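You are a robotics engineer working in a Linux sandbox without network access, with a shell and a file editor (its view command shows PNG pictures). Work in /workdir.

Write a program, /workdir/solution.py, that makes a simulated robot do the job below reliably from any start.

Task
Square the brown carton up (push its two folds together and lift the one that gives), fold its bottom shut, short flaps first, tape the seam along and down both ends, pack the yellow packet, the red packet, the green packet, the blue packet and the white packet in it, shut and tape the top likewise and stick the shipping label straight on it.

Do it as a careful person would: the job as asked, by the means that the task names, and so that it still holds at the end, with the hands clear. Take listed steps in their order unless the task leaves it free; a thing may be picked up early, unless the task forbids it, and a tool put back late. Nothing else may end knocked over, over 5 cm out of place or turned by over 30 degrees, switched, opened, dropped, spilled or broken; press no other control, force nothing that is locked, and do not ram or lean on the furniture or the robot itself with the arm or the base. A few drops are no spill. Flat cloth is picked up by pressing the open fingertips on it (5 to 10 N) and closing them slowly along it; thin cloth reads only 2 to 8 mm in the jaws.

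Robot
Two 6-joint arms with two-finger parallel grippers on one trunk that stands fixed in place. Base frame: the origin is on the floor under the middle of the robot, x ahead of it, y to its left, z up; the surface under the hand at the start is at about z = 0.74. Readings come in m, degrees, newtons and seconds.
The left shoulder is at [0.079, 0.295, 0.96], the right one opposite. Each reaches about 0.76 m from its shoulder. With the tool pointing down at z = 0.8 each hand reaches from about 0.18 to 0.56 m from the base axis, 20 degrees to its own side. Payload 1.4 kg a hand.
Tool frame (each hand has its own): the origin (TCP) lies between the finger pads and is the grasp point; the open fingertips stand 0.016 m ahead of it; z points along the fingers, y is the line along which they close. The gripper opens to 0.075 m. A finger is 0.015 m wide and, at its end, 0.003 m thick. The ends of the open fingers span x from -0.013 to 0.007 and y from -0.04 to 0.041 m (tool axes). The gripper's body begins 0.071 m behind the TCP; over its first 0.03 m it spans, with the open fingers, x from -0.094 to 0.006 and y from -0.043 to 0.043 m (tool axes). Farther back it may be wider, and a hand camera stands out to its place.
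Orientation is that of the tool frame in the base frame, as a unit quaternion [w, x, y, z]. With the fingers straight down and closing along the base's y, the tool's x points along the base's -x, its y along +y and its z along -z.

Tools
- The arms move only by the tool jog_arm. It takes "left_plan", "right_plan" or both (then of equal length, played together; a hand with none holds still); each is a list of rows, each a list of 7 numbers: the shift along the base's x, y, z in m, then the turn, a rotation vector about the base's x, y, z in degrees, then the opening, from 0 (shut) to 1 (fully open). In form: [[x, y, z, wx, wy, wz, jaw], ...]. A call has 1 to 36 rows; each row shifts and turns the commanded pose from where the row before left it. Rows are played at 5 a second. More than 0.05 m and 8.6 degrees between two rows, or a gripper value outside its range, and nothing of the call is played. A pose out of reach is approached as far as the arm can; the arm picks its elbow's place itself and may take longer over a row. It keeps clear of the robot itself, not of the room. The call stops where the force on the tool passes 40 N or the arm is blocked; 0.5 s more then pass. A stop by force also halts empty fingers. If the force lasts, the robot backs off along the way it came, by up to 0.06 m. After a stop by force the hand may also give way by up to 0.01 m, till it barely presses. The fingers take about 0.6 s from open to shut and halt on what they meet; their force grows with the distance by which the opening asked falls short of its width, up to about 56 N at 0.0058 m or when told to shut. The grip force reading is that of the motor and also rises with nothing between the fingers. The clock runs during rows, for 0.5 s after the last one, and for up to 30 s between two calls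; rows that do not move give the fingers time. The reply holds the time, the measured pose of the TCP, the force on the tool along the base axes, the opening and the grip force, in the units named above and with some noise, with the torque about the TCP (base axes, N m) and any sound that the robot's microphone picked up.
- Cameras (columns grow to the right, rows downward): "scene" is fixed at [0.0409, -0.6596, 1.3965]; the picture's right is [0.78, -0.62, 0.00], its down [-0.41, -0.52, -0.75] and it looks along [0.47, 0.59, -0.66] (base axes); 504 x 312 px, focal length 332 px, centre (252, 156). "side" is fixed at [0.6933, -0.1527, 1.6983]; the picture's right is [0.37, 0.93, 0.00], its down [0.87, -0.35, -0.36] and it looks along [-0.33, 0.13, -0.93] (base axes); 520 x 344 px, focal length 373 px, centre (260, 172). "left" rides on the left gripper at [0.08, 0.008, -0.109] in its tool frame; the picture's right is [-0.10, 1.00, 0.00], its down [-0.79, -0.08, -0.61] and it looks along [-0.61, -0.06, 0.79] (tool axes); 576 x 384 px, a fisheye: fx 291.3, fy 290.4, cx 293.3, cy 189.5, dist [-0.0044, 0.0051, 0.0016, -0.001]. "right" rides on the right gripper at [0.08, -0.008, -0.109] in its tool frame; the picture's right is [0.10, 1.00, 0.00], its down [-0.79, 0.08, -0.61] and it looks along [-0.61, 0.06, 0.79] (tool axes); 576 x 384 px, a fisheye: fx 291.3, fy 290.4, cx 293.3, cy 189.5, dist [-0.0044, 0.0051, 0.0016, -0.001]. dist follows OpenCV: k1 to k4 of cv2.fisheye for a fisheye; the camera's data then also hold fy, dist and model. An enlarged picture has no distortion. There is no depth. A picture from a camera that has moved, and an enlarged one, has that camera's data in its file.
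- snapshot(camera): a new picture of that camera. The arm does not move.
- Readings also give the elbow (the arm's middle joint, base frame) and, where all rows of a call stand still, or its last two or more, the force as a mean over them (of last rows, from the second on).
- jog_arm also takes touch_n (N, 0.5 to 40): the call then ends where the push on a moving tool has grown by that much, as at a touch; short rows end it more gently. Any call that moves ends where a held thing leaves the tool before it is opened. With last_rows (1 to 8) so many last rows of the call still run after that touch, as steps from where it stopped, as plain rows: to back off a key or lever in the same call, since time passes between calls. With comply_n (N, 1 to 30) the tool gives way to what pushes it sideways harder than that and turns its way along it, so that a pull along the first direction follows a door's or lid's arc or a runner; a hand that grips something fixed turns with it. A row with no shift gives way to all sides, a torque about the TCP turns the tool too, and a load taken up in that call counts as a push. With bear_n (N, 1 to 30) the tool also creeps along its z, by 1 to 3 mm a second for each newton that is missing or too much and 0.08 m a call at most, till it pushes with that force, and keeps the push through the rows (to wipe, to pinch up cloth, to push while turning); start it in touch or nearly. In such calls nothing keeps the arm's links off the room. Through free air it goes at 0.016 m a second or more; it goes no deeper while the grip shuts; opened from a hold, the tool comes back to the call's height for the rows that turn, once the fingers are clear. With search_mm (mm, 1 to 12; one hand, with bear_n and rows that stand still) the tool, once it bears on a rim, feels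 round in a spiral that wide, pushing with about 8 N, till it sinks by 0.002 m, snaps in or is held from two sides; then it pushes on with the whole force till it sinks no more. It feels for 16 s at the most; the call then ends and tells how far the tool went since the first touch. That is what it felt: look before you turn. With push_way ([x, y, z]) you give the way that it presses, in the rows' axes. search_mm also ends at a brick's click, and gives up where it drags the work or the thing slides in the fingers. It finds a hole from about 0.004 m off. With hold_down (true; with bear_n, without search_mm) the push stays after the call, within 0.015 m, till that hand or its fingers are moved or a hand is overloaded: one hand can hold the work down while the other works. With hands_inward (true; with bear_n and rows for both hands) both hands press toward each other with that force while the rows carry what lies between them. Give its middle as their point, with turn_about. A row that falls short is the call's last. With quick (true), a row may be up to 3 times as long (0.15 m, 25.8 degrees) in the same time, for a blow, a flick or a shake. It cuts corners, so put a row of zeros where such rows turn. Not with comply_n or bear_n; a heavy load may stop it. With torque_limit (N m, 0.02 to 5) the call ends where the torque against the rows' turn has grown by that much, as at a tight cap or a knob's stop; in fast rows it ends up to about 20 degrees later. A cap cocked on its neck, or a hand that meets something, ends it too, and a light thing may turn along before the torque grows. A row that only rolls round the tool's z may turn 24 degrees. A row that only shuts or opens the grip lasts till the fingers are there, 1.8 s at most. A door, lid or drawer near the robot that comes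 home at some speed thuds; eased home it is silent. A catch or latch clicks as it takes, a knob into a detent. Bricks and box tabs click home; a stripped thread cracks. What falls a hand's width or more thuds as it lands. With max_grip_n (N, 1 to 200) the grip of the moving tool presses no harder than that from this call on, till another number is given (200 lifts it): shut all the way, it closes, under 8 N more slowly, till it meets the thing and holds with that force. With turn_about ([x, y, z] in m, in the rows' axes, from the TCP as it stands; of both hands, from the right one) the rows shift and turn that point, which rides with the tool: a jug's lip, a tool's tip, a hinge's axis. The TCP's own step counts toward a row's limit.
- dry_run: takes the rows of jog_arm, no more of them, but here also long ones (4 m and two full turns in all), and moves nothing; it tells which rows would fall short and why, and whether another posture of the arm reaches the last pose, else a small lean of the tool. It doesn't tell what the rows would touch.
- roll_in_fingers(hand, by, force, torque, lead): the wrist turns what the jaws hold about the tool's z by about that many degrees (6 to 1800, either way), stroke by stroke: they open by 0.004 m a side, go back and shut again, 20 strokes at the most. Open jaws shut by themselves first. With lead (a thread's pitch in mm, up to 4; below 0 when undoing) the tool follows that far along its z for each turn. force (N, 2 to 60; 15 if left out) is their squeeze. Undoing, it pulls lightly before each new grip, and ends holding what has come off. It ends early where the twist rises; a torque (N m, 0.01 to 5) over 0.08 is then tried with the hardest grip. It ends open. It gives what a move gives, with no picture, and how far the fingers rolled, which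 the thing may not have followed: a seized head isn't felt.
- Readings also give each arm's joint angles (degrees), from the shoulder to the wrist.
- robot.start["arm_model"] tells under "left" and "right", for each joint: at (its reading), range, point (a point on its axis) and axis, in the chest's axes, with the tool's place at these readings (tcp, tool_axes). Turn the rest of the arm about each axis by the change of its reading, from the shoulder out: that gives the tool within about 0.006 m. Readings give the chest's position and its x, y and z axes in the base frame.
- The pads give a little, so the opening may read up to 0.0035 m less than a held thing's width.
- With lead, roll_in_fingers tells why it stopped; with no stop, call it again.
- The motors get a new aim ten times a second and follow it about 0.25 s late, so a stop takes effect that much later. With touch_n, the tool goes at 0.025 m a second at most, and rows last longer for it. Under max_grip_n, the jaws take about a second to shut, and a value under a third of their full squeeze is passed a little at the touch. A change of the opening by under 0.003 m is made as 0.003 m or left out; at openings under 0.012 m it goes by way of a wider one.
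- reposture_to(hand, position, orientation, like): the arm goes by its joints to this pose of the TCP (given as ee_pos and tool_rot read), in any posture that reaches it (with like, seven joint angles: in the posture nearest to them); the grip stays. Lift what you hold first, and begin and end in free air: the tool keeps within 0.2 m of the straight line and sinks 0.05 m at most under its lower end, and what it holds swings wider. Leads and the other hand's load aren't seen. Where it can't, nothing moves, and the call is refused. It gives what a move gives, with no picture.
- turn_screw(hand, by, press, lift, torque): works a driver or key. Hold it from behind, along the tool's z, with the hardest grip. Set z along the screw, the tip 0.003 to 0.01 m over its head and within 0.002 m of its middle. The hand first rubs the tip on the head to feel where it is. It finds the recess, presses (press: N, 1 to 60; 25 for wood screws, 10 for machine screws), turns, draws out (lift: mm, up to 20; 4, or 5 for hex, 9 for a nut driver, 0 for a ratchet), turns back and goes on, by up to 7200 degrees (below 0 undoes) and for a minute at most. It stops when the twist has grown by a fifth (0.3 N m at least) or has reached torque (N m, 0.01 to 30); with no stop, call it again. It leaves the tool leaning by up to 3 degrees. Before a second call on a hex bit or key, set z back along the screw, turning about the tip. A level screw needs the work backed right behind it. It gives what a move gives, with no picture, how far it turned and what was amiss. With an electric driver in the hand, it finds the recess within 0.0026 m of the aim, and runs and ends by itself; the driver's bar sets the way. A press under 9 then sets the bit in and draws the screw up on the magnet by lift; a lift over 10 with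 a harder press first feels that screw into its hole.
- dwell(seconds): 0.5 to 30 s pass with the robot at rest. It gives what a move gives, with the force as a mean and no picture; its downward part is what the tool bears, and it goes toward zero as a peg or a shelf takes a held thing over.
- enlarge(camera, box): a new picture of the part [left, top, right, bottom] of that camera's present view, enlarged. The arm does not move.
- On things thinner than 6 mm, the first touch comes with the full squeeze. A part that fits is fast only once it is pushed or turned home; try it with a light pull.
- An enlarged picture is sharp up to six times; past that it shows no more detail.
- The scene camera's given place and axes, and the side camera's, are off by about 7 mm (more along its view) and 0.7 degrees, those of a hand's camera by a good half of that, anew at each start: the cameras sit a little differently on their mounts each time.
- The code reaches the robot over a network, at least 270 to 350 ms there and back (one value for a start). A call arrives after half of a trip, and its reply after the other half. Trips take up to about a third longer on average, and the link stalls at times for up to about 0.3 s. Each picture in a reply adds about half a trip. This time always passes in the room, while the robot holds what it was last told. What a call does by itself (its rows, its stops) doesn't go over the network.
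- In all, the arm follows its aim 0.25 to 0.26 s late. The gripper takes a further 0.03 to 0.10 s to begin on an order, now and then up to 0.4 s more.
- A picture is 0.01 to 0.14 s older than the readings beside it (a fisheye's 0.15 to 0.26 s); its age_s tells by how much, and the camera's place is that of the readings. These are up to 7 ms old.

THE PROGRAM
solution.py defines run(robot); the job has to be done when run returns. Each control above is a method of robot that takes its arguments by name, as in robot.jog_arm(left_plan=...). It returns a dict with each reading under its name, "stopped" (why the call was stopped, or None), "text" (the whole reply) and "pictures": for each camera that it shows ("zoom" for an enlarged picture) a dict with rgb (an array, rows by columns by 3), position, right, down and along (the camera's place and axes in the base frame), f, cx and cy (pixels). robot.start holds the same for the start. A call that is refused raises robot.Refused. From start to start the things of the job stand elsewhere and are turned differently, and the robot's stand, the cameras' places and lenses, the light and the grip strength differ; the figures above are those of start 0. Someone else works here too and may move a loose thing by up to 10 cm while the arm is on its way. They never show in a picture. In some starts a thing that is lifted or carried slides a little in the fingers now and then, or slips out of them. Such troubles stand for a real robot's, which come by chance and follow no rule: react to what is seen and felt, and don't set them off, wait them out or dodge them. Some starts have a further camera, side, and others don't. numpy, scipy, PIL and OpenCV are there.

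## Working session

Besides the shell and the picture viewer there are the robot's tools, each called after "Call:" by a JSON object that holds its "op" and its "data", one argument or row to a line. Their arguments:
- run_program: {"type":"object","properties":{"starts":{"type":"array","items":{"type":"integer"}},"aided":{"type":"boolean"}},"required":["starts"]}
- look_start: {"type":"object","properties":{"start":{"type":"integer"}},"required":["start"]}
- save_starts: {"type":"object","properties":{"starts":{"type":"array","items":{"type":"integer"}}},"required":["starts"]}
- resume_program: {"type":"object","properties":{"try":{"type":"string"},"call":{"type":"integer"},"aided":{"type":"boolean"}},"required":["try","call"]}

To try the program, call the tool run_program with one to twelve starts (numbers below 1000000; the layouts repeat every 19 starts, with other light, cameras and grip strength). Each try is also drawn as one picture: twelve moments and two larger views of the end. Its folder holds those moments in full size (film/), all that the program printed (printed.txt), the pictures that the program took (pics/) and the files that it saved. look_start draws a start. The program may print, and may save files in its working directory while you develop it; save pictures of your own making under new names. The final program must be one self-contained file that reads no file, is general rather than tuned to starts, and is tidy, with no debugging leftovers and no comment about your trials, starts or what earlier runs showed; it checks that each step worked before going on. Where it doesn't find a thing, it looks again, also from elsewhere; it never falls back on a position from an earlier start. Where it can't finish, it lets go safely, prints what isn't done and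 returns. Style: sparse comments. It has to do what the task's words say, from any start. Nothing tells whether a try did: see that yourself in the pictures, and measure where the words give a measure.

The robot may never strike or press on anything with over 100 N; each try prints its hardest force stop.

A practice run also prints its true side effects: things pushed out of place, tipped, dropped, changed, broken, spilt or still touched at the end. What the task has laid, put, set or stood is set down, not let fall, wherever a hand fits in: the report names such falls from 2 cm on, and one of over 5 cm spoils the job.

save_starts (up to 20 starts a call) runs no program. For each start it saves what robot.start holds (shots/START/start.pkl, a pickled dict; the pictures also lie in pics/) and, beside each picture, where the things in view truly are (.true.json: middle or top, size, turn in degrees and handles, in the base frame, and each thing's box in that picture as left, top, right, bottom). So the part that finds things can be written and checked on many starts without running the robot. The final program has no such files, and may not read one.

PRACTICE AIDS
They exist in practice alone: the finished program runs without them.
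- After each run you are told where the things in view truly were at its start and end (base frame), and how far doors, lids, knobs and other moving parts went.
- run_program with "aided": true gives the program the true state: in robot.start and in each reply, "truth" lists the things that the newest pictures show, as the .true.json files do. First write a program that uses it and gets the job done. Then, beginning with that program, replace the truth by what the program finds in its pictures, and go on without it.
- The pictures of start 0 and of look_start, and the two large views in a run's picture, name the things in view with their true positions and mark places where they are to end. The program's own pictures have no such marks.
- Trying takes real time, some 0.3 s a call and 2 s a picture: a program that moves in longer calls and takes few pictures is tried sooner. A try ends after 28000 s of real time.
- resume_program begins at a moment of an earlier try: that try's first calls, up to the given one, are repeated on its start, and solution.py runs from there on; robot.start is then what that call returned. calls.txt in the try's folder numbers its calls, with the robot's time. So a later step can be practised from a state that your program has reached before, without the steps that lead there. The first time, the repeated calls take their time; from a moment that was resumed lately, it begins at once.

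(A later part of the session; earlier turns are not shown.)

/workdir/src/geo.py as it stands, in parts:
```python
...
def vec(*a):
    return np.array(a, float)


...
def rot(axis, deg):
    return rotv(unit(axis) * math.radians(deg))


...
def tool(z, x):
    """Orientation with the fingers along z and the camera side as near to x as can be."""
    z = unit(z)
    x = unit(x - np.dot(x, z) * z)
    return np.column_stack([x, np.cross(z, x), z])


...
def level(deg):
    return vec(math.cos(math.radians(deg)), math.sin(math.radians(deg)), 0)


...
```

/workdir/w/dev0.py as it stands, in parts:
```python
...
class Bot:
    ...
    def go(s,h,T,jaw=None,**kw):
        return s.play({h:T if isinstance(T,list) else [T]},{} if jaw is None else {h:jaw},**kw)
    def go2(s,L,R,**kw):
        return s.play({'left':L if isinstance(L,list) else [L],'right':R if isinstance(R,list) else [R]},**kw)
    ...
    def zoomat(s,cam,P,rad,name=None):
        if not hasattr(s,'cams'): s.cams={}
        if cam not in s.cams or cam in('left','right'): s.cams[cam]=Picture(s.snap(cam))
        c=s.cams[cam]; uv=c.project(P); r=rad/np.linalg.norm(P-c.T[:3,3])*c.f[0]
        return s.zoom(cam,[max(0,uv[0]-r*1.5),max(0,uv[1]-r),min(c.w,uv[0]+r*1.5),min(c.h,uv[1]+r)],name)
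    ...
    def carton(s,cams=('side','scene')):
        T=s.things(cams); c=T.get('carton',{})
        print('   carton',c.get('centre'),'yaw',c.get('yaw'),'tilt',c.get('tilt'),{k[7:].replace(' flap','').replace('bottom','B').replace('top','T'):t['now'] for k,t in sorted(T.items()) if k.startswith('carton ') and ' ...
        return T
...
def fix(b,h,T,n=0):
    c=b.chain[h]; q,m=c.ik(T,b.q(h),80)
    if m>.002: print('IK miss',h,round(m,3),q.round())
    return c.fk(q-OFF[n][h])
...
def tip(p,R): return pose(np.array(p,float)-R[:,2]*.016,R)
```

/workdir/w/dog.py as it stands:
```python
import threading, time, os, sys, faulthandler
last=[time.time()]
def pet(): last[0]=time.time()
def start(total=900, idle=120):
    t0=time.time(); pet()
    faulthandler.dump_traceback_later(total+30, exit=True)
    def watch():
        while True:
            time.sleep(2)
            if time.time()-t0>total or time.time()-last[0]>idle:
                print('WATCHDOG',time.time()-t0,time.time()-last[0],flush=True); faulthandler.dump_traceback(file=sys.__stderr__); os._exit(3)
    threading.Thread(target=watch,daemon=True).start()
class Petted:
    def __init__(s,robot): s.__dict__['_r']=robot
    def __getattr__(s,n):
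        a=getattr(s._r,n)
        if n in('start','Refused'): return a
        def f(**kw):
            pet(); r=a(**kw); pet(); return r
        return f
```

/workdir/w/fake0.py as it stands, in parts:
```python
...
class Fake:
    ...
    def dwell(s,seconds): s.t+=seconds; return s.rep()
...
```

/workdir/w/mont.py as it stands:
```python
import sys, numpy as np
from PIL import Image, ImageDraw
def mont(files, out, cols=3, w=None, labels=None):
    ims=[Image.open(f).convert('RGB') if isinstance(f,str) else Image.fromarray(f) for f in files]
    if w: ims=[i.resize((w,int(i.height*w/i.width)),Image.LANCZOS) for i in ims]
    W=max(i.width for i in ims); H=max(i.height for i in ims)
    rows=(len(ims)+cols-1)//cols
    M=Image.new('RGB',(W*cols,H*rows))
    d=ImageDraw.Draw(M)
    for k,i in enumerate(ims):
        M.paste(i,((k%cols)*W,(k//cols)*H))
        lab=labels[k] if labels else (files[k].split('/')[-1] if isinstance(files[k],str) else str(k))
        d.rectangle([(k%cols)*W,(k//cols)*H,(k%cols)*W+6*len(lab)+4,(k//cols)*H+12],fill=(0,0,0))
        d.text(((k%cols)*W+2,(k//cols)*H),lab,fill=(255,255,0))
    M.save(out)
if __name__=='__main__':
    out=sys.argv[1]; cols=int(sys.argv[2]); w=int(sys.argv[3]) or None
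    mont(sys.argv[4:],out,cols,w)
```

View /workdir/w/a.png

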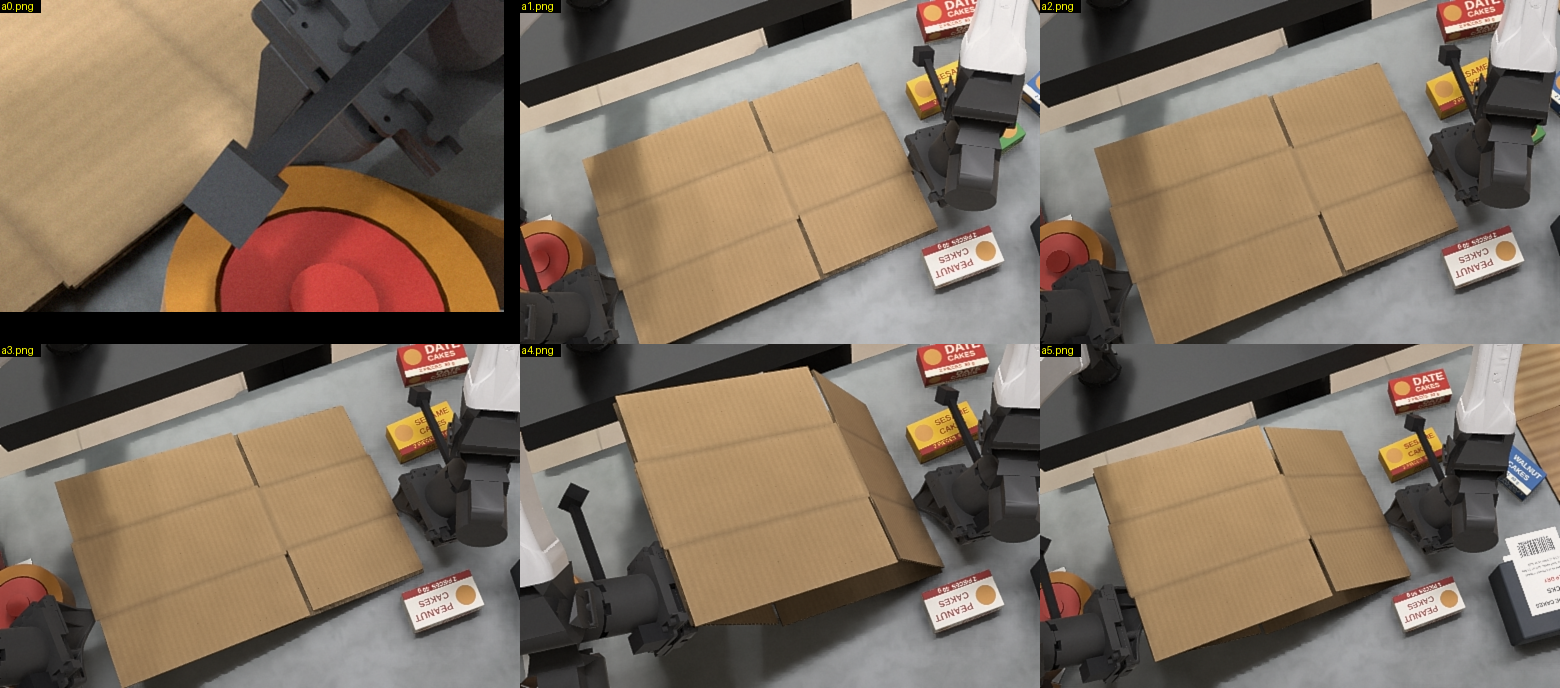

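```bash
cd /workdir
cat > solution.py <<'E'
import sys; sys.path.insert(0,'/workdir/w')
from dev0 import *
def run(robot):
    sys.stdout=open('log.txt','w',buffering=1)
    b=Bot(robot,400)
    u=level(-89); v=np.cross(Z,u); c=vec(.377,-.099,.74)
    Lf=c-u*.12+v*.03
    RR=lambda a:rot(v,a)@tool(-Z,-v)
    L=lambda s,a=20,z=.0:fix(b,'left',tip(Lf+u*s+Z*z,RR(-a)))
    R=lambda s,z,a:fix(b,'right',tip(Lf+u*s+Z*z+v*.005,RR(a)))
    pol=lambda s0,d,be,a:R(s0+d*math.cos(math.radians(be))+.006*math.sin(math.radians(be)),d*math.sin(math.radians(be)),a)
    b.go2(L(-.015,z=.12),R(.422,.12,15),jaw={'left':0,'right':0},show=False)
    b.go2(L(-.015,z=.001),R(.422,0,15),hold=2)
    b.go2(L(.012),R(.392,-.002,15),step=.006); b.go2(L(.012,z=-.006),R(.392,-.002,15))
    B=np.arange(2,27,2)
    b.go2([L(.012,z=-.006)]*len(B),[pol(0,.392,x,15-x*.4) for x in B]); b.carton(); b.zoomat('side',c+Z*.08+u*.05,.22,'a0')
    for d in (.38,.37,.36,.35,.34,.32):
        b.go('right',pol(0,d,26,4),step=.004,hold=2); b.carton(('side',))
    b.zoomat('side',c+Z*.08+u*.05,.22,'a1')
    b.go2(L(.09,40),pol(.08,.31,33,0),step=.008); b.carton(); b.zoomat('side',c+Z*.08+u*.05,.22,'a2')
    for k,(d,be) in enumerate(((.285,35.5),(.26,39),(.24,41.5))):
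        b.go2(L(.09,52),pol(.08,d,be,0),step=.008); b.carton()
        if k==2:b.zoomat('side',c+Z*.08+u*.05,.22,'a3')
        b.go('right',pol(.08,d+.09,be-8,0),step=.008); b.carton()
    b.zoomat('side',c+Z*.08+u*.05,.22,'a4')
    robot.dwell(seconds=15); b.carton();b.zoomat('scene',c+Z*.08,.25,'a5')
E
cd w; timeout 100 python3 fake0.py 0; grep -E "reach|miss" /tmp/fk/log.txt
```

```text
(no output)
```

Call:
{"op": "run_program", "data": {
  "starts": [0],
  "aided": true
}}

```text
start 0: the program ran to its end; ended at 72 s after 51 calls; force stops 4, the hardest at 47 N; side effects: none; picture: runs/009_start0/film.png
truly, at the start (base frame, m): brown carton middle [0.377, -0.099, 0.742], turned -89.0 degrees; yellow packet middle [0.328, 0.108, 0.757], turned 93.0 degrees; brown carton inside top [0.332, -0.1, 0.828], turned -89.0 degrees; red packet middle [0.227, 0.166, 0.757], turned 83.0 degrees; green packet middle [0.424, 0.13, 0.757], turned -78.0 degrees; blue packet middle [0.408, 0.246, 0.757], turned 23.0 degrees; white packet middle [0.558, 0.033, 0.757], turned -92.0 degrees; shipping label middle [0.582, 0.194, 0.815], turned -97.0 degrees; brown carton left bottom flap middle [0.286, -0.066, 0.749], turned to 0.0 degrees (shut 90.0, open 0.0); brown carton front bottom flap middle [0.283, -0.101, 0.742], turned to 0.0 degrees (shut 90.0, open 0.0); brown carton left wall middle [0.376, -0.064, 0.749], turned to 2.0 degrees (shut 90.0, open 0.0); brown carton back bottom flap middle [0.286, -0.271, 0.752], turned to 0.0 degrees (shut 90.0, open 0.0); brown carton left top flap middle [0.466, -0.062, 0.749], turned to 0.0 degrees (shut 90.0, open 0.0); label feeder middle [0.608, 0.191, 0.777], turned -97.0 degrees; brown carton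 front top flap middle [0.471, -0.097, 0.742], turned to 0.0 degrees (shut 90.0, open 0.0); brown carton back wall middle [0.38, -0.269, 0.752], turned to 178.0 degrees (shut 90.0, open 0.0)
truly, at the end (base frame, m): brown carton middle [0.378, -0.111, 0.742], turned -88.0 degrees; yellow packet middle [0.328, 0.108, 0.757], turned 93.0 degrees; brown carton inside top [0.334, -0.112, 0.828], turned -88.0 degrees; red packet middle [0.227, 0.166, 0.757], turned 83.0 degrees; green packet middle [0.424, 0.13, 0.757], turned -78.0 degrees; blue packet middle [0.408, 0.246, 0.757], turned 23.0 degrees; white packet middle [0.558, 0.033, 0.757], turned -92.0 degrees; shipping label middle [0.582, 0.194, 0.815], turned -97.0 degrees; brown carton left wall middle [0.377, -0.071, 0.773], turned to 18.7 degrees (shut 90.0, open 0.0); brown carton left top flap middle [0.467, -0.068, 0.773], turned to -0.0 degrees (shut 90.0, open 0.0); brown carton front top flap middle [0.472, -0.108, 0.742], turned to 0.2 degrees (shut 90.0, open 0.0); brown carton left bottom flap middle [0.288, -0.073, 0.773], turned to 0.0 degrees (shut 90.0, open 0.0); brown carton back wall middle [0.383, -0.272, 0.8], turned to 161.3 degrees (shut 90.0, open 0.0); brown carton back top flap middle [0.477, -0.269, 0.8], turned to 0.0 degrees (shut 90.0, open 0.0); brown carton right wall middle [0.384, -0.312, 0.769], turned to 18.7 degrees (shut 90.0, open 0.0); brown carton right top flap middle [0.474, -0.309, 0.769], turned to -0.0 degrees (shut 90.0, open 0.0)
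truly, parts that move: brown carton left bottom flap turns from 90 (shut) to 0 (open) degrees: 0 at the start, 0 to 0 on the way, 0 at the end; brown carton front bottom flap turns from 90 (shut) to 0 (open) degrees: 0 at the start, 0 to 1 on the way, 1 at the end; brown carton left wall turns from 90 (shut) to 0 (open) degrees: 2 at the start, 2 to 73.5 on the way, 18.7 at the end; brown carton back bottom flap turns from 90 (shut) to 0 (open) degrees: 0 at the start, 0 to 0 on the way, 0 at the end; brown carton left top flap turns from 90 (shut) to 0 (open) degrees: 0 at the start, 0 to 0 on the way, -0 at the end; brown carton front top flap turns from 90 (shut) to 0 (open) degrees: 0 at the start, 0 to 0.2 on the way, 0.2 at the end; brown carton back wall turns from 90 (shut) to 0 (open) degrees: 178 at the start, 106.5 to 178 on the way, 161.3 at the end; brown carton back top flap turns from 90 (shut) to 0 (open) degrees: 0 at the start, 0 to 0 on the way, 0 at the end
```

```bash
cd /workdir; R=$(./last); sed -e "s/{.*'left wall': \([0-9.]*\).*/wall \1/" $R/log.txt | cut -c1-130; python3 w/mont.py w/a.png 3 0 $R/a?.png
```

```text
t6 l p[0.405 0.041 0.759] e[-1.  2.  2.] er0.9 F[-1.3  1.6  2.7] o0.0000 g41 q[28 48 92 30 73 30]
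t6 r p[ 0.423 -0.405  0.759] e[3. 2. 4.] er0.3 F[-1.2 -0.7  3.1] o0.0000 g41 q[-19  50  85  49  77 -24]
t8 l p[0.406 0.019 0.758] e[-1.  7.  1.] er1.5 F[-4.9  8.6  5.7] o0.0000 g41 q[30 50 87 31 74 32]
t8 r p[ 0.42  -0.394  0.755] e[  1. -17.   2.] er4.3 F[ 4.4 -9.9  8. ] o0.0000 g41 q[-16  48  90  45  81 -22]
t9 l p[0.405 0.02  0.756] e[-1.  7.  6.] er1.4 F[-3.8  7.2 12.9] o0.0000 g41 q[30 51 87 32 74 32]
t9 r p[ 0.42  -0.394  0.755] e[  1. -17.   1.] er4.4 F[ 4.6 -8.1  6.9] o0.0000 g41 q[-16  48  90  45  81 -22]
t12 l p[0.405 0.02  0.756] e[-1.  8.  6.] er1.2 F[-1.   6.5 13.3] o0.0000 g41 q[30 51 87 32 74 32]
t12 r p[ 0.425 -0.354  0.924] e[  7. -18.  -4.] er5.1 F[ 1.  -7.6 -0.2] o0.0000 g41 q[ -6  30  79  69  91 -13]
   carton [0.379, -0.093, 0.791] yaw -89.0 tilt 24 wall 2.0
t16 r p[ 0.422 -0.353  0.924] e[  4. -27.   1.] er7.0 F[  0.  -10.7   1.4] o0.0000 g41 q[ -5  30  79  69  94 -12]
   carton [0.379, -0.092, 0.791] yaw -89.0 tilt 24 wall 2.0
t18 r p[ 0.422 -0.353  0.92 ] e[  5. -37.   1.] er9.8 F[  7.6 -14.2   5.4] o0.0000 g40 q[ -4  30  81  68  97 -11]
   carton [0.379, -0.093, 0.789] yaw -89.0 tilt 23 wall 2.0
t21 r p[ 0.422 -0.353  0.917] e[  5. -45.   3.] er12.3 F[  7.8 -18.6   7. ] o0.0000 g41 q[ -3  30  82  67  99 -10]
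   carton [0.379, -0.093, 0.789] yaw -89.0 tilt 23 wall 2.0
t23 r p[ 0.421 -0.314  0.91 ] e[  4. -16.   0.] er4.6 F[ 2.5 -3.2  3.2] o0.0000 g41 q[-1 30 83 66 92 -6]
   carton [0.379, -0.104, 0.747] yaw -89.0 tilt 2 wall 59.4
t26 r p[ 0.419 -0.298  0.907] e[ 2. -8.  2.] er2.4 F[ 1.2 -3.6  3.6] o0.0000 g42 q[ 1 30 83 66 90 -4]
   carton [0.378, -0.103, 0.742] yaw -90.0 tilt 0 wall 65.8
t29 r p[ 0.416 -0.28   0.898] e[-1. -8.  2.] er2.3 F[ 0.6 -3.2  5.6] o0.0000 g42 q[ 3 30 85 64 89 -2]
   carton [0.376, -0.103, 0.743] yaw -91.0 tilt 0 wall 73.5
STOP stopped in row 7 (left hand): the force on the tool passed its limit at 44 N (the readings are from after the stop); the comm
   >> ['stops so far: 1, the hardest at 44 N', 'stopped in row 7 (left hand): the force on the tool passed its limit at 44 N (the 
t32 l p[0.405 0.014 0.758] e[0. 0. 0.] er0.0 F[-2.8  3.4  4.3] o0.0000 g0 q[30 51 87 30 72 33]
t32 r p[ 0.42  -0.299  0.907] e[0. 0. 0.] er0.0 F[ 3.7 -1.5  2.1] o0.0000 g41 q[ 1 30 83 66 90 -4]
   carton [0.378, -0.111, 0.748] yaw -89.0 tilt 3 wall 66.4
STOP stopped in row 7 (left hand): the force on the tool passed its limit at 46 N (the readings are from after the stop); the comm
   >> ['stops so far: 2, the hardest at 46 N', 'stopped in row 7 (left hand): the force on the tool passed its limit at 46 N (the 
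t36 l p[0.404 0.015 0.758] e[0. 0. 0.] er0.0 F[-3.   7.8  7. ] o0.0000 g0 q[28 50 92 25 66 33]
t36 r p[ 0.42  -0.298  0.91 ] e[0. 0. 0.] er0.0 F[ 4.5 -1.4  1.1] o0.0000 g42 q[ 1 30 83 66 90 -4]
   carton [0.378, -0.111, 0.749] yaw -89.0 tilt 3 wall 65.9
   >> ['stops so far: 2, the hardest at 46 N']
t40 r p[ 0.421 -0.394  0.93 ] e[ 1.  2. -0.] er1.2 F[-8.7  2.4 -2.2] o0.0000 g42 q[-12  31  76  71  91 -16]
   carton [0.378, -0.111, 0.742] yaw -88.0 tilt 0 wall 18.7
STOP stopped in row 8 (left hand): the force on the tool passed its limit at 44 N (the readings are from after the stop); the comm
   >> ['stops so far: 3, the hardest at 46 N', 'stopped in row 8 (left hand): the force on the tool passed its limit at 44 N (the 
t44 l p[0.404 0.016 0.758] e[0. 0. 0.] er0.0 F[3.1 7.  6.2] o0.0000 g0 q[27 50 93 22 63 33]
t44 r p[ 0.415 -0.351  0.923] e[0. 0. 0.] er0.0 F[-5.8  0.6 -1.8] o0.0000 g41 q[ -6  30  80  71  91 -11]
   carton [0.378, -0.111, 0.742] yaw -88.0 tilt 0 wall 18.7
   >> ['stops so far: 3, the hardest at 46 N']
t46 r p[ 0.421 -0.362  0.936] e[ 3.  1. -1.] er0.7 F[-7.8  1.7 -2.1] o0.0000 g41 q[ -8  30  76  72  91 -12]
   carton [0.378, -0.111, 0.742] yaw -88.0 tilt 0 wall 18.7
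STOP stopped in row 8 (left hand): the force on the tool passed its limit at 47 N (the readings are from after the stop); the comm
   >> ['stops so far: 4, the hardest at 47 N', 'stopped in row 8 (left hand): the force on the tool passed its limit at 47 N (the 
t50 l p[0.404 0.016 0.758] e[0. 0. 0.] er0.0 F[0.3 7.1 7. ] o0.0000 g1 q[26 50 94 20 61 34]
t50 r p[ 0.417 -0.322  0.927] e[0. 0. 0.] er0.0 F[-3.2  0.  -3.1] o0.0000 g41 q[-2 30 79 72 91 -7]
   carton [0.378, -0.111, 0.742] yaw -88.0 tilt 0 wall 18.7
   >> ['stops so far: 4, the hardest at 47 N']
t53 r p[ 0.42  -0.339  0.937] e[ 2. -0. -2.] er0.3 F[ 1.   0.6 -4.1] o0.0000 g42 q[-5 30 77 73 91 -9]
   carton [0.378, -0.111, 0.742] yaw -88.0 tilt 0 wall 18.7
   carton [0.378, -0.111, 0.742] yaw -88.0 tilt 0 wall 18.7
```

View /workdir/w/a.png

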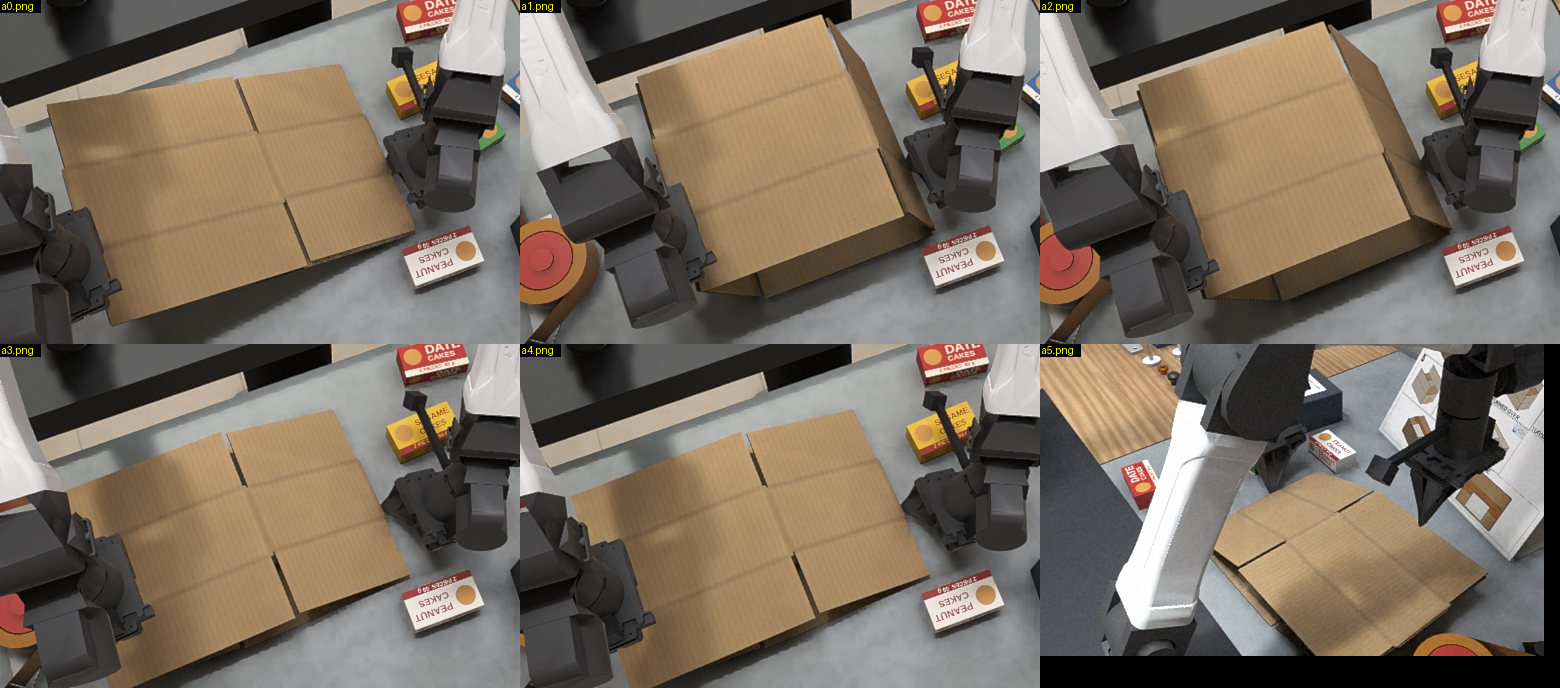

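```bash
cd /workdir; grep jog $(./last)/calls.txt | sed -n 9,14p; cat > solution.py <<'E'
import sys; sys.path.insert(0,'/workdir/w')
from dev0 import *
def run(robot):
    sys.stdout=open('log.txt','w',buffering=1)
    b=Bot(robot,400)
    u=level(-89); v=np.cross(Z,u); c=vec(.377,-.099,.74)
    Lf=c-u*.12+v*.03
    RR=lambda a:rot(v,a)@tool(-Z,-v)
    L=lambda s,a=20,z=.0:fix(b,'left',tip(Lf+u*s+Z*z,RR(-a)))
    R=lambda s,z,a:fix(b,'right',tip(Lf+u*s+Z*z+v*.005,RR(a)))
    pol=lambda s0,d,be,a:R(s0+d*math.cos(math.radians(be))+.006*math.sin(math.radians(be)),d*math.sin(math.radians(be)),a)
    b.cmd={'left':L(.012,z=-.006),'right':pol(0,.32,26,4)}
    b.go2(L(.012,25,.005),pol(0,.32,28,4),step=.004)
    b.go2(L(.085,45,.005),pol(.08,.31,31,0),step=.008); b.carton(); b.zoomat('side',c+Z*.08+u*.05,.22,'a0')
    for k,(d,be) in enumerate(((.275,34),(.25,37),(.23,39),(.21,41))):
        b.go2(L(.085,55,.004),pol(.08,d,be,0),step=.008); b.carton()
        b.zoomat('side',c+Z*.08+u*.05,.22,'a%d'%(k+1))
        b.go('right',pol(.08,.34,29,0),step=.008); b.carton()
    b.go('right',pol(.08,.41,20,0),step=.008); b.carton()
    b.robot.dwell(seconds=20); b.carton();b.zoomat('side',c+Z*.08+u*.05,.22,'a5')
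E
cd w; timeout 100 python3 fake0.py 0; grep -E "reach|miss" /tmp/fk/log.txt
```

```text
16 23.4 s jog_arm
18 25.8 s jog_arm
20 28.8 s jog_arm
23 32.0 s jog_arm
27 35.7 s jog_arm
30 40.2 s jog_arm
   >> ['right hand out of reach: row 9 miss 0.003 q [35.  8. 86. 88. 93. 35.]']
```

Call:
{"op": "resume_program", "data": {
  "try": "009_start0",
  "call": 20,
  "aided": true
}}

```text
start 0: the program ran to its end; ended at 101 s after 41 calls; force stops 2, the hardest at 48 N; side effects: ct carton left is still touched; picture: runs/010_start0/film.png
truly, at the start (base frame, m): brown carton middle [0.377, -0.099, 0.742], turned -89.0 degrees; yellow packet middle [0.328, 0.108, 0.757], turned 93.0 degrees; brown carton inside top [0.332, -0.1, 0.828], turned -89.0 degrees; red packet middle [0.227, 0.166, 0.757], turned 83.0 degrees; green packet middle [0.424, 0.13, 0.757], turned -78.0 degrees; blue packet middle [0.408, 0.246, 0.757], turned 23.0 degrees; white packet middle [0.558, 0.033, 0.757], turned -92.0 degrees; shipping label middle [0.582, 0.194, 0.815], turned -97.0 degrees; brown carton left bottom flap middle [0.286, -0.066, 0.749], turned to 0.0 degrees (shut 90.0, open 0.0); brown carton front bottom flap middle [0.283, -0.101, 0.742], turned to 0.0 degrees (shut 90.0, open 0.0); brown carton left wall middle [0.376, -0.064, 0.749], turned to 2.0 degrees (shut 90.0, open 0.0); brown carton back bottom flap middle [0.286, -0.271, 0.752], turned to 0.0 degrees (shut 90.0, open 0.0); brown carton left top flap middle [0.466, -0.062, 0.749], turned to 0.0 degrees (shut 90.0, open 0.0); label feeder middle [0.608, 0.191, 0.777], turned -97.0 degrees; brown carton front top flap middle [0.471, -0.097, 0.742], turned to 0.0 degrees (shut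 90.0, open 0.0); brown carton back wall middle [0.38, -0.269, 0.752], turned to 178.0 degrees (shut 90.0, open 0.0)
truly, at the end (base frame, m): brown carton middle [0.378, -0.179, 0.742], turned -93.0 degrees; yellow packet middle [0.328, 0.108, 0.757], turned 93.0 degrees; brown carton inside top [0.333, -0.177, 0.829], turned -93.0 degrees; red packet middle [0.227, 0.166, 0.757], turned 83.0 degrees; green packet middle [0.424, 0.13, 0.757], turned -78.0 degrees; blue packet middle [0.408, 0.246, 0.757], turned 23.0 degrees; white packet middle [0.558, 0.033, 0.757], turned -92.0 degrees; shipping label middle [0.582, 0.194, 0.815], turned -97.0 degrees; brown carton left wall middle [0.38, -0.134, 0.784], turned to 26.7 degrees (shut 90.0, open 0.0); brown carton left top flap middle [0.47, -0.138, 0.784], turned to 0.0 degrees (shut 90.0, open 0.0); brown carton right top flap middle [0.459, -0.38, 0.78], turned to -0.0 degrees (shut 90.0, open 0.0); brown carton back top flap middle [0.464, -0.335, 0.822], turned to 0.0 degrees (shut 90.0, open 0.0); red tape gun middle [0.338, -0.474, 0.769], turned 5.0 degrees; brown carton right wall middle [0.369, -0.376, 0.78], turned to 26.7 degrees (shut 90.0, open 0.0); brown carton back wall middle [0.371, -0.331, 0.822], turned to 153.3 degrees (shut 90.0, open 0.0); brown carton front top flap middle [0.471, -0.183, 0.742], turned to 0.2 degrees (shut 90.0, open 0.0)
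truly, parts that move: brown carton left bottom flap turns from 90 (shut) to 0 (open) degrees: 0 at the start, 0 to 0 on the way, 0 at the end; brown carton front bottom flap turns from 90 (shut) to 0 (open) degrees: 0 at the start, 0 to 1.3 on the way, 1 at the end; brown carton left wall turns from 90 (shut) to 0 (open) degrees: 2 at the start, 2 to 74.9 on the way, 26.7 at the end; brown carton back bottom flap turns from 90 (shut) to 0 (open) degrees: 0 at the start, 0 to 0 on the way, 0 at the end; brown carton left top flap turns from 90 (shut) to 0 (open) degrees: 0 at the start, 0 to 0 on the way, 0 at the end; brown carton front top flap turns from 90 (shut) to 0 (open) degrees: 0 at the start, 0 to 0.2 on the way, 0.2 at the end; brown carton back wall turns from 90 (shut) to 0 (open) degrees: 178 at the start, 105.1 to 178 on the way, 153.3 at the end; brown carton back top flap turns from 90 (shut) to 0 (open) degrees: 0 at the start, 0 to 0 on the way, 0 at the end
```

```bash
cd /workdir; R=$(./last); sed -e "s/{.*'left wall': \([0-9.]*\).*/wall \1/" $R/log.txt | cut -c1-130; python3 w/mont.py w/a.png 3 0 $R/a?.png
```

```text
t30 l p[0.406 0.021 0.758] e[-1.  8. -3.] er2.4 F[ 5.8 -1.   1. ] o0.0000 g42 q[29 49 91 27 70 32]
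t30 r p[ 0.419 -0.273  0.905] e[ 3. -7. -2.] er1.9 F[-6.5 -2.2 -1.4] o0.0000 g41 q[ 4 30 84 66 89 -1]
STOP stopped in row 7 (left hand): the force on the tool passed its limit at 47 N (the readings are from after the stop); the comm
   >> ['stops so far: 1, the hardest at 47 N', 'stopped in row 7 (left hand): the force on the tool passed its limit at 47 N (the 
t32 l p[0.404 0.016 0.758] e[0. 0. 0.] er0.0 F[0.9 1.3 1.7] o0.0000 g0 q[28 49 92 25 68 33]
t32 r p[ 0.419 -0.304  0.909] e[0. 0. 0.] er0.0 F[-1.9 -1.7 -0.5] o0.0000 g41 q[ 0 30 83 66 90 -4]
   carton [0.377, -0.11, 0.75] yaw -89.0 tilt 4 wall 63.3
STOP stopped in row 6 (left hand): the force on the tool passed its limit at 48 N (the readings are from after the stop); the comm
   >> ['stops so far: 2, the hardest at 48 N', 'stopped in row 6 (left hand): the force on the tool passed its limit at 48 N (the 
t37 l p[0.404 0.018 0.758] e[0. 0. 0.] er0.0 F[7.3 1.1 0.3] o0.0000 g0 q[26 50 95 20 61 33]
t37 r p[ 0.419 -0.3    0.909] e[0. 0. 0.] er0.0 F[-1.3  0.1 -0.9] o0.0000 g41 q[ 1 30 83 66 91 -4]
   carton [0.378, -0.11, 0.749] yaw -89.0 tilt 3 wall 65.1
   >> ['stops so far: 2, the hardest at 48 N']
t41 r p[ 0.419 -0.359  0.922] e[ 1.  2. -0.] er0.7 F[-8.2  1.3 -2.1] o0.0000 g41 q[ -8  30  80  69  91 -12]
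   carton [0.378, -0.11, 0.742] yaw -89.0 tilt 0 wall 19.4
   >> ['stops so far: 2, the hardest at 48 N']
t46 l p[ 0.409 -0.048  0.756] e[3. 5. 0.] er1.5 F[0.9 4.1 5.6] o0.0000 g0 q[29 56 98 -9 46 44]
t46 r p[ 0.415 -0.262  0.908] e[-1.  1.  1.] er1.0 F[-2.1 -1.2  0.6] o0.0000 g41 q[ 6 30 83 67 91  1]
   carton [0.378, -0.178, 0.742] yaw -93.0 tilt 0 wall 26.6
   >> ['stops so far: 2, the hardest at 48 N']
t51 r p[ 0.419 -0.358  0.921] e[ 1.  3. -1.] er0.6 F[-7.6  1.8 -1.7] o0.0000 g41 q[ -7  30  80  69  91 -11]
   carton [0.378, -0.179, 0.742] yaw -93.0 tilt 0 wall 26.7
   >> ['stops so far: 2, the hardest at 48 N']
t56 l p[ 0.409 -0.05   0.756] e[3. 3. 1.] er1.2 F[-1.8  3.9  4.3] o0.0000 g0 q[ 29  56  98 -10  45  44]
t56 r p[ 0.414 -0.242  0.902] e[-2.  0.  1.] er1.0 F[-8.7 -1.4 -0.5] o0.0000 g41 q[ 9 31 83 66 91  4]
   carton [0.378, -0.179, 0.742] yaw -93.0 tilt 0 wall 26.7
   >> ['stops so far: 2, the hardest at 48 N']
t62 r p[ 0.419 -0.359  0.922] e[0. 2. 0.] er1.0 F[-5.8  0.7 -1.2] o0.0000 g41 q[ -8  30  80  69  91 -11]
   carton [0.378, -0.179, 0.742] yaw -93.0 tilt 0 wall 26.7
   >> ['stops so far: 2, the hardest at 48 N']
t67 l p[ 0.409 -0.05   0.756] e[3. 2. 1.] er1.1 F[-1.2  4.   3.9] o0.0000 g0 q[ 29  56  98 -10  45  44]
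t67 r p[ 0.413 -0.222  0.896] e[-3.  1.  2.] er1.1 F[-7.4 -1.5 -0.3] o0.0000 g41 q[12 32 83 65 91  7]
   carton [0.378, -0.179, 0.742] yaw -93.0 tilt 0 wall 26.7
   >> ['stops so far: 2, the hardest at 48 N']
t73 r p[ 0.419 -0.359  0.923] e[1. 2. 1.] er0.9 F[-8.3  3.2 -3.2] o0.0000 g42 q[ -8  30  80  69  91 -12]
   carton [0.378, -0.179, 0.742] yaw -93.0 tilt 0 wall 26.7
   >> ['stops so far: 2, the hardest at 48 N']
t78 r p[ 0.417 -0.447  0.899] e[-3.  1.  1.] er0.5 F[-8.4  2.9 -1.6] o0.0000 g41 q[-19  36  76  68  91 -23]
   carton [0.378, -0.179, 0.742] yaw -93.0 tilt 0 wall 26.7
   carton [0.378, -0.179, 0.742] yaw -93.0 tilt 0 wall 26.7
```

View /workdir/w/a.png

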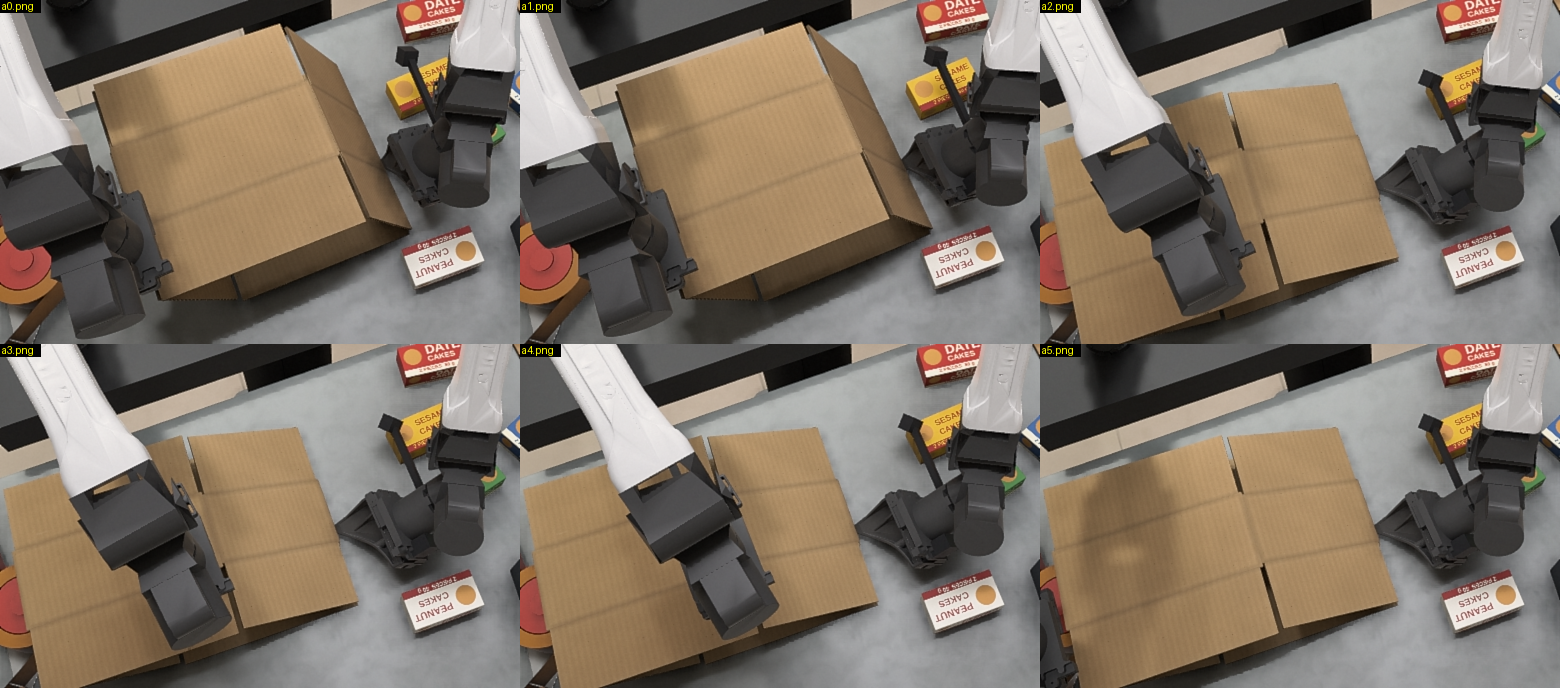

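```bash
cd /workdir
python3 - <<'E'
s=open('solution.py').read()
s=s.replace("b.go2(L(.012,25,.005),pol(0,.32,28,4),step=.004)","b.go2(L(.004,20,.02),pol(0,.32,28,4),step=.004)")
s=s.replace("L(.085,45,.005),pol(.08,.31,31,0),step=.008)","L(.085,50,.018),pol(.08,.31,31,0),step=.008,turn=3)").replace("L(.085,55,.004)","L(.085,58,.014)")
s=s.replace("pol(.08,.34,29,0)","pol(.08,.33,30,0)").replace("pol(.08,.41,20,0)","pol(.08,.37,26,0)")
open('solution.py','w').write(s)
E
```

```text
(no output)
```

Call:
{"op": "resume_program", "data": {
  "try": "009_start0",
  "call": 20,
  "aided": true
}}

```text
start 0: the program ran to its end; ended at 99 s after 41 calls; force stops 0; side effects: ct carton left is still touched; picture: runs/011_start0/film.png
truly, at the start (base frame, m): brown carton middle [0.377, -0.099, 0.742], turned -89.0 degrees; yellow packet middle [0.328, 0.108, 0.757], turned 93.0 degrees; brown carton inside top [0.332, -0.1, 0.828], turned -89.0 degrees; red packet middle [0.227, 0.166, 0.757], turned 83.0 degrees; green packet middle [0.424, 0.13, 0.757], turned -78.0 degrees; blue packet middle [0.408, 0.246, 0.757], turned 23.0 degrees; white packet middle [0.558, 0.033, 0.757], turned -92.0 degrees; shipping label middle [0.582, 0.194, 0.815], turned -97.0 degrees; brown carton left bottom flap middle [0.286, -0.066, 0.749], turned to 0.0 degrees (shut 90.0, open 0.0); brown carton front bottom flap middle [0.283, -0.101, 0.742], turned to 0.0 degrees (shut 90.0, open 0.0); brown carton left wall middle [0.376, -0.064, 0.749], turned to 2.0 degrees (shut 90.0, open 0.0); brown carton back bottom flap middle [0.286, -0.271, 0.752], turned to 0.0 degrees (shut 90.0, open 0.0); brown carton left top flap middle [0.466, -0.062, 0.749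], turned to 0.0 degrees (shut 90.0, open 0.0); label feeder middle [0.608, 0.191, 0.777], turned -97.0 degrees; brown carton front top flap middle [0.471, -0.097, 0.742], turned to 0.0 degrees (shut 90.0, open 0.0); brown carton back wall middle [0.38, -0.269, 0.752], turned to 178.0 degrees (shut 90.0, open 0.0)
truly, at the end (base frame, m): brown carton middle [0.388, -0.184, 0.744], turned -85.0 degrees; yellow packet middle [0.328, 0.108, 0.757], turned 93.0 degrees; red packet middle [0.227, 0.166, 0.757], turned 83.0 degrees; green packet middle [0.424, 0.13, 0.757], turned -78.0 degrees; blue packet middle [0.408, 0.246, 0.757], turned 23.0 degrees; white packet middle [0.558, 0.033, 0.757], turned -92.0 degrees; shipping label middle [0.582, 0.194, 0.815], turned -97.0 degrees; brown carton left wall middle [0.382, -0.107, 0.823], turned to 60.2 degrees (shut 90.0, open 0.0); brown carton left top flap middle [0.471, -0.1, 0.822], turned to 1.4 degrees (shut 90.0, open 0.0); brown carton right wall middle [0.401, -0.349, 0.816], turned to 60.2 degrees (shut 90.0, open 0.0); brown carton back wall middle [0.395, -0.272, 0.894], turned to 119.8 degrees (shut 90.0, open 0.0); brown carton right top flap middle [0.491, -0.342, 0.815], turned to -0.0 degrees (shut 90.0, open 0.0); brown carton front top flap middle [0.481, -0.177, 0.744], turned to -0.0 degrees (shut 90.0, open 0.0); brown carton left bottom flap middle [0.292, -0.114, 0.823], turned to 0.0 degrees (shut 90.0, open 0.0); brown carton back top flap middle [0.488, -0.264, 0.894], turned to 0.0 degrees (shut 90.0, open 0.0); brown carton right bottom flap middle [0.311, -0.356, 0.815], turned to -0.0 degrees (shut 90.0, open 0.0)
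truly, parts that move: brown carton left bottom flap turns from 90 (shut) to 0 (open) degrees: 0 at the start, 0 to 0 on the way, 0 at the end; brown carton front bottom flap turns from 90 (shut) to 0 (open) degrees: 0 at the start, 0 to 0 on the way, 0 at the end; brown carton left wall turns from 90 (shut) to 0 (open) degrees: 2 at the start, 2 to 120.7 on the way, 60.2 at the end; brown carton back bottom flap turns from 90 (shut) to 0 (open) degrees: 0 at the start, 0 to 0 on the way, 0 at the end; brown carton left top flap turns from 90 (shut) to 0 (open) degrees: 0 at the start, 0 to 2.4 on the way, 1.4 at the end; brown carton front top flap turns from 90 (shut) to 0 (open) degrees: 0 at the start, 0 to 0 on the way, -0 at the end; brown carton back wall turns from 90 (shut) to 0 (open) degrees: 178 at the start, 59.3 to 178 on the way, 119.8 at the end; brown carton right wall turns from 90 (shut) to 0 (open) degrees: 73.4 at the start, 60.2 to 120.7 on the way, 60.2 at the end
```

```bash
cd /workdir; R=$(./last); sed -e "s/{.*'left wall': \([0-9.]*\).*/wall \1/" $R/log.txt | cut -c1-130; python3 w/mont.py w/a.png 3 400 $R/a?.png
```

```text
t31 l p[0.403 0.023 0.772] e[-3.  3. -4.] er1.2 F[ 7.3 -4.  -4.8] o0.0000 g42 q[30 48 88 34 74 32]
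t31 r p[ 0.419 -0.273  0.904] e[ 2. -6. -3.] er1.8 F[ 5.9 -1.4 -0.4] o0.0000 g41 q[ 4 30 84 65 89 -1]
t34 l p[ 0.405 -0.047  0.763] e[-2.  6. -8.] er3.0 F[1.2 2.5 1.8] o0.0000 g41 q[30 53 96  1 51 42]
t34 r p[ 0.42  -0.333  0.915] e[ 2. -4. -2.] er1.0 F[-4.  -1.2 -1.1] o0.0000 g41 q[-3 30 82 68 92 -8]
   carton [0.383, -0.178, 0.75] yaw -88.0 tilt 3 wall 80.4
t38 l p[ 0.405 -0.048  0.759] e[-1.  4. -6.] er2.8 F[0.  0.8 1.5] o0.0000 g41 q[ 29  55 100 -12  45  46]
t38 r p[ 0.416 -0.297  0.909] e[-1. -6. -2.] er1.1 F[ 8.3 -0.9  0.7] o0.0000 g41 q[ 2 30 83 67 92 -3]
   carton [0.377, -0.179, 0.745] yaw -90.0 tilt 1 wall 94.9
t42 r p[ 0.419 -0.352  0.921] e[ 1. -3. -1.] er1.1 F[-7.4  0.7 -2.1] o0.0000 g42 q[ -6  30  81  69  92 -10]
   carton [0.382, -0.182, 0.753] yaw -88.0 tilt 4 wall 72.9
t46 l p[ 0.406 -0.051  0.762] e[ 0.  1. -3.] er1.5 F[-1.9  1.1  2.4] o0.0000 g41 q[ 29  56 100 -14  44  46]
t46 r p[ 0.414 -0.268  0.908] e[-2. -5.  0.] er1.2 F[ 1.8 -2.2  1.1] o0.0000 g42 q[ 6 30 84 67 92  1]
   carton [0.379, -0.182, 0.747] yaw -90.0 tilt 2 wall 105.6
t51 r p[ 0.42  -0.35   0.922] e[ 2. -1.  0.] er1.0 F[-8.6  0.8 -1.1] o0.0000 g41 q[ -6  30  80  69  92 -10]
   carton [0.383, -0.182, 0.747] yaw -88.0 tilt 3 wall 75.4
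t56 l p[ 0.406 -0.051  0.761] e[ 0.  1. -4.] er1.5 F[-1.4  1.6  1.1] o0.0000 g42 q[ 29  56 100 -14  44  46]
t56 r p[ 0.415 -0.248  0.903] e[-1. -5.  1.] er1.2 F[ 1.5 -1.9  2.4] o0.0000 g41 q[ 9 30 84 66 92  4]
   carton [0.38, -0.182, 0.746] yaw -89.0 tilt 2 wall 113.7
t61 r p[ 0.419 -0.351  0.922] e[ 0. -1. -0.] er1.1 F[-3.3  0.4 -1.6] o0.0000 g41 q[ -6  29  81  69  92 -10]
   carton [0.384, -0.183, 0.745] yaw -87.0 tilt 1 wall 76.4
t66 l p[ 0.406 -0.05   0.761] e[-0.  2. -4.] er1.5 F[-0.8  2.5  0.5] o0.0000 g41 q[ 28  56 100 -14  44  46]
t66 r p[ 0.413 -0.228  0.897] e[-3. -6.  3.] er1.6 F[-9.  -4.7 -0.6] o0.0000 g41 q[12 31 83 66 92  7]
   carton [0.388, -0.183, 0.748] yaw -85.0 tilt 3 wall 120.7
t72 r p[ 0.419 -0.352  0.923] e[ 1. -2.  1.] er1.1 F[-7.7  1.6 -1.7] o0.0000 g41 q[ -6  29  80  69  92 -10]
   carton [0.388, -0.184, 0.745] yaw -85.0 tilt 1 wall 76.4
t75 r p[ 0.42  -0.398  0.92 ] e[ 1. -2.  1.] er1.2 F[-8.1  2.2 -2.6] o0.0000 g41 q[-12  32  78  69  92 -16]
   carton [0.388, -0.184, 0.744] yaw -85.0 tilt 1 wall 60.3
   carton [0.388, -0.184, 0.744] yaw -85.0 tilt 1 wall 60.2
```

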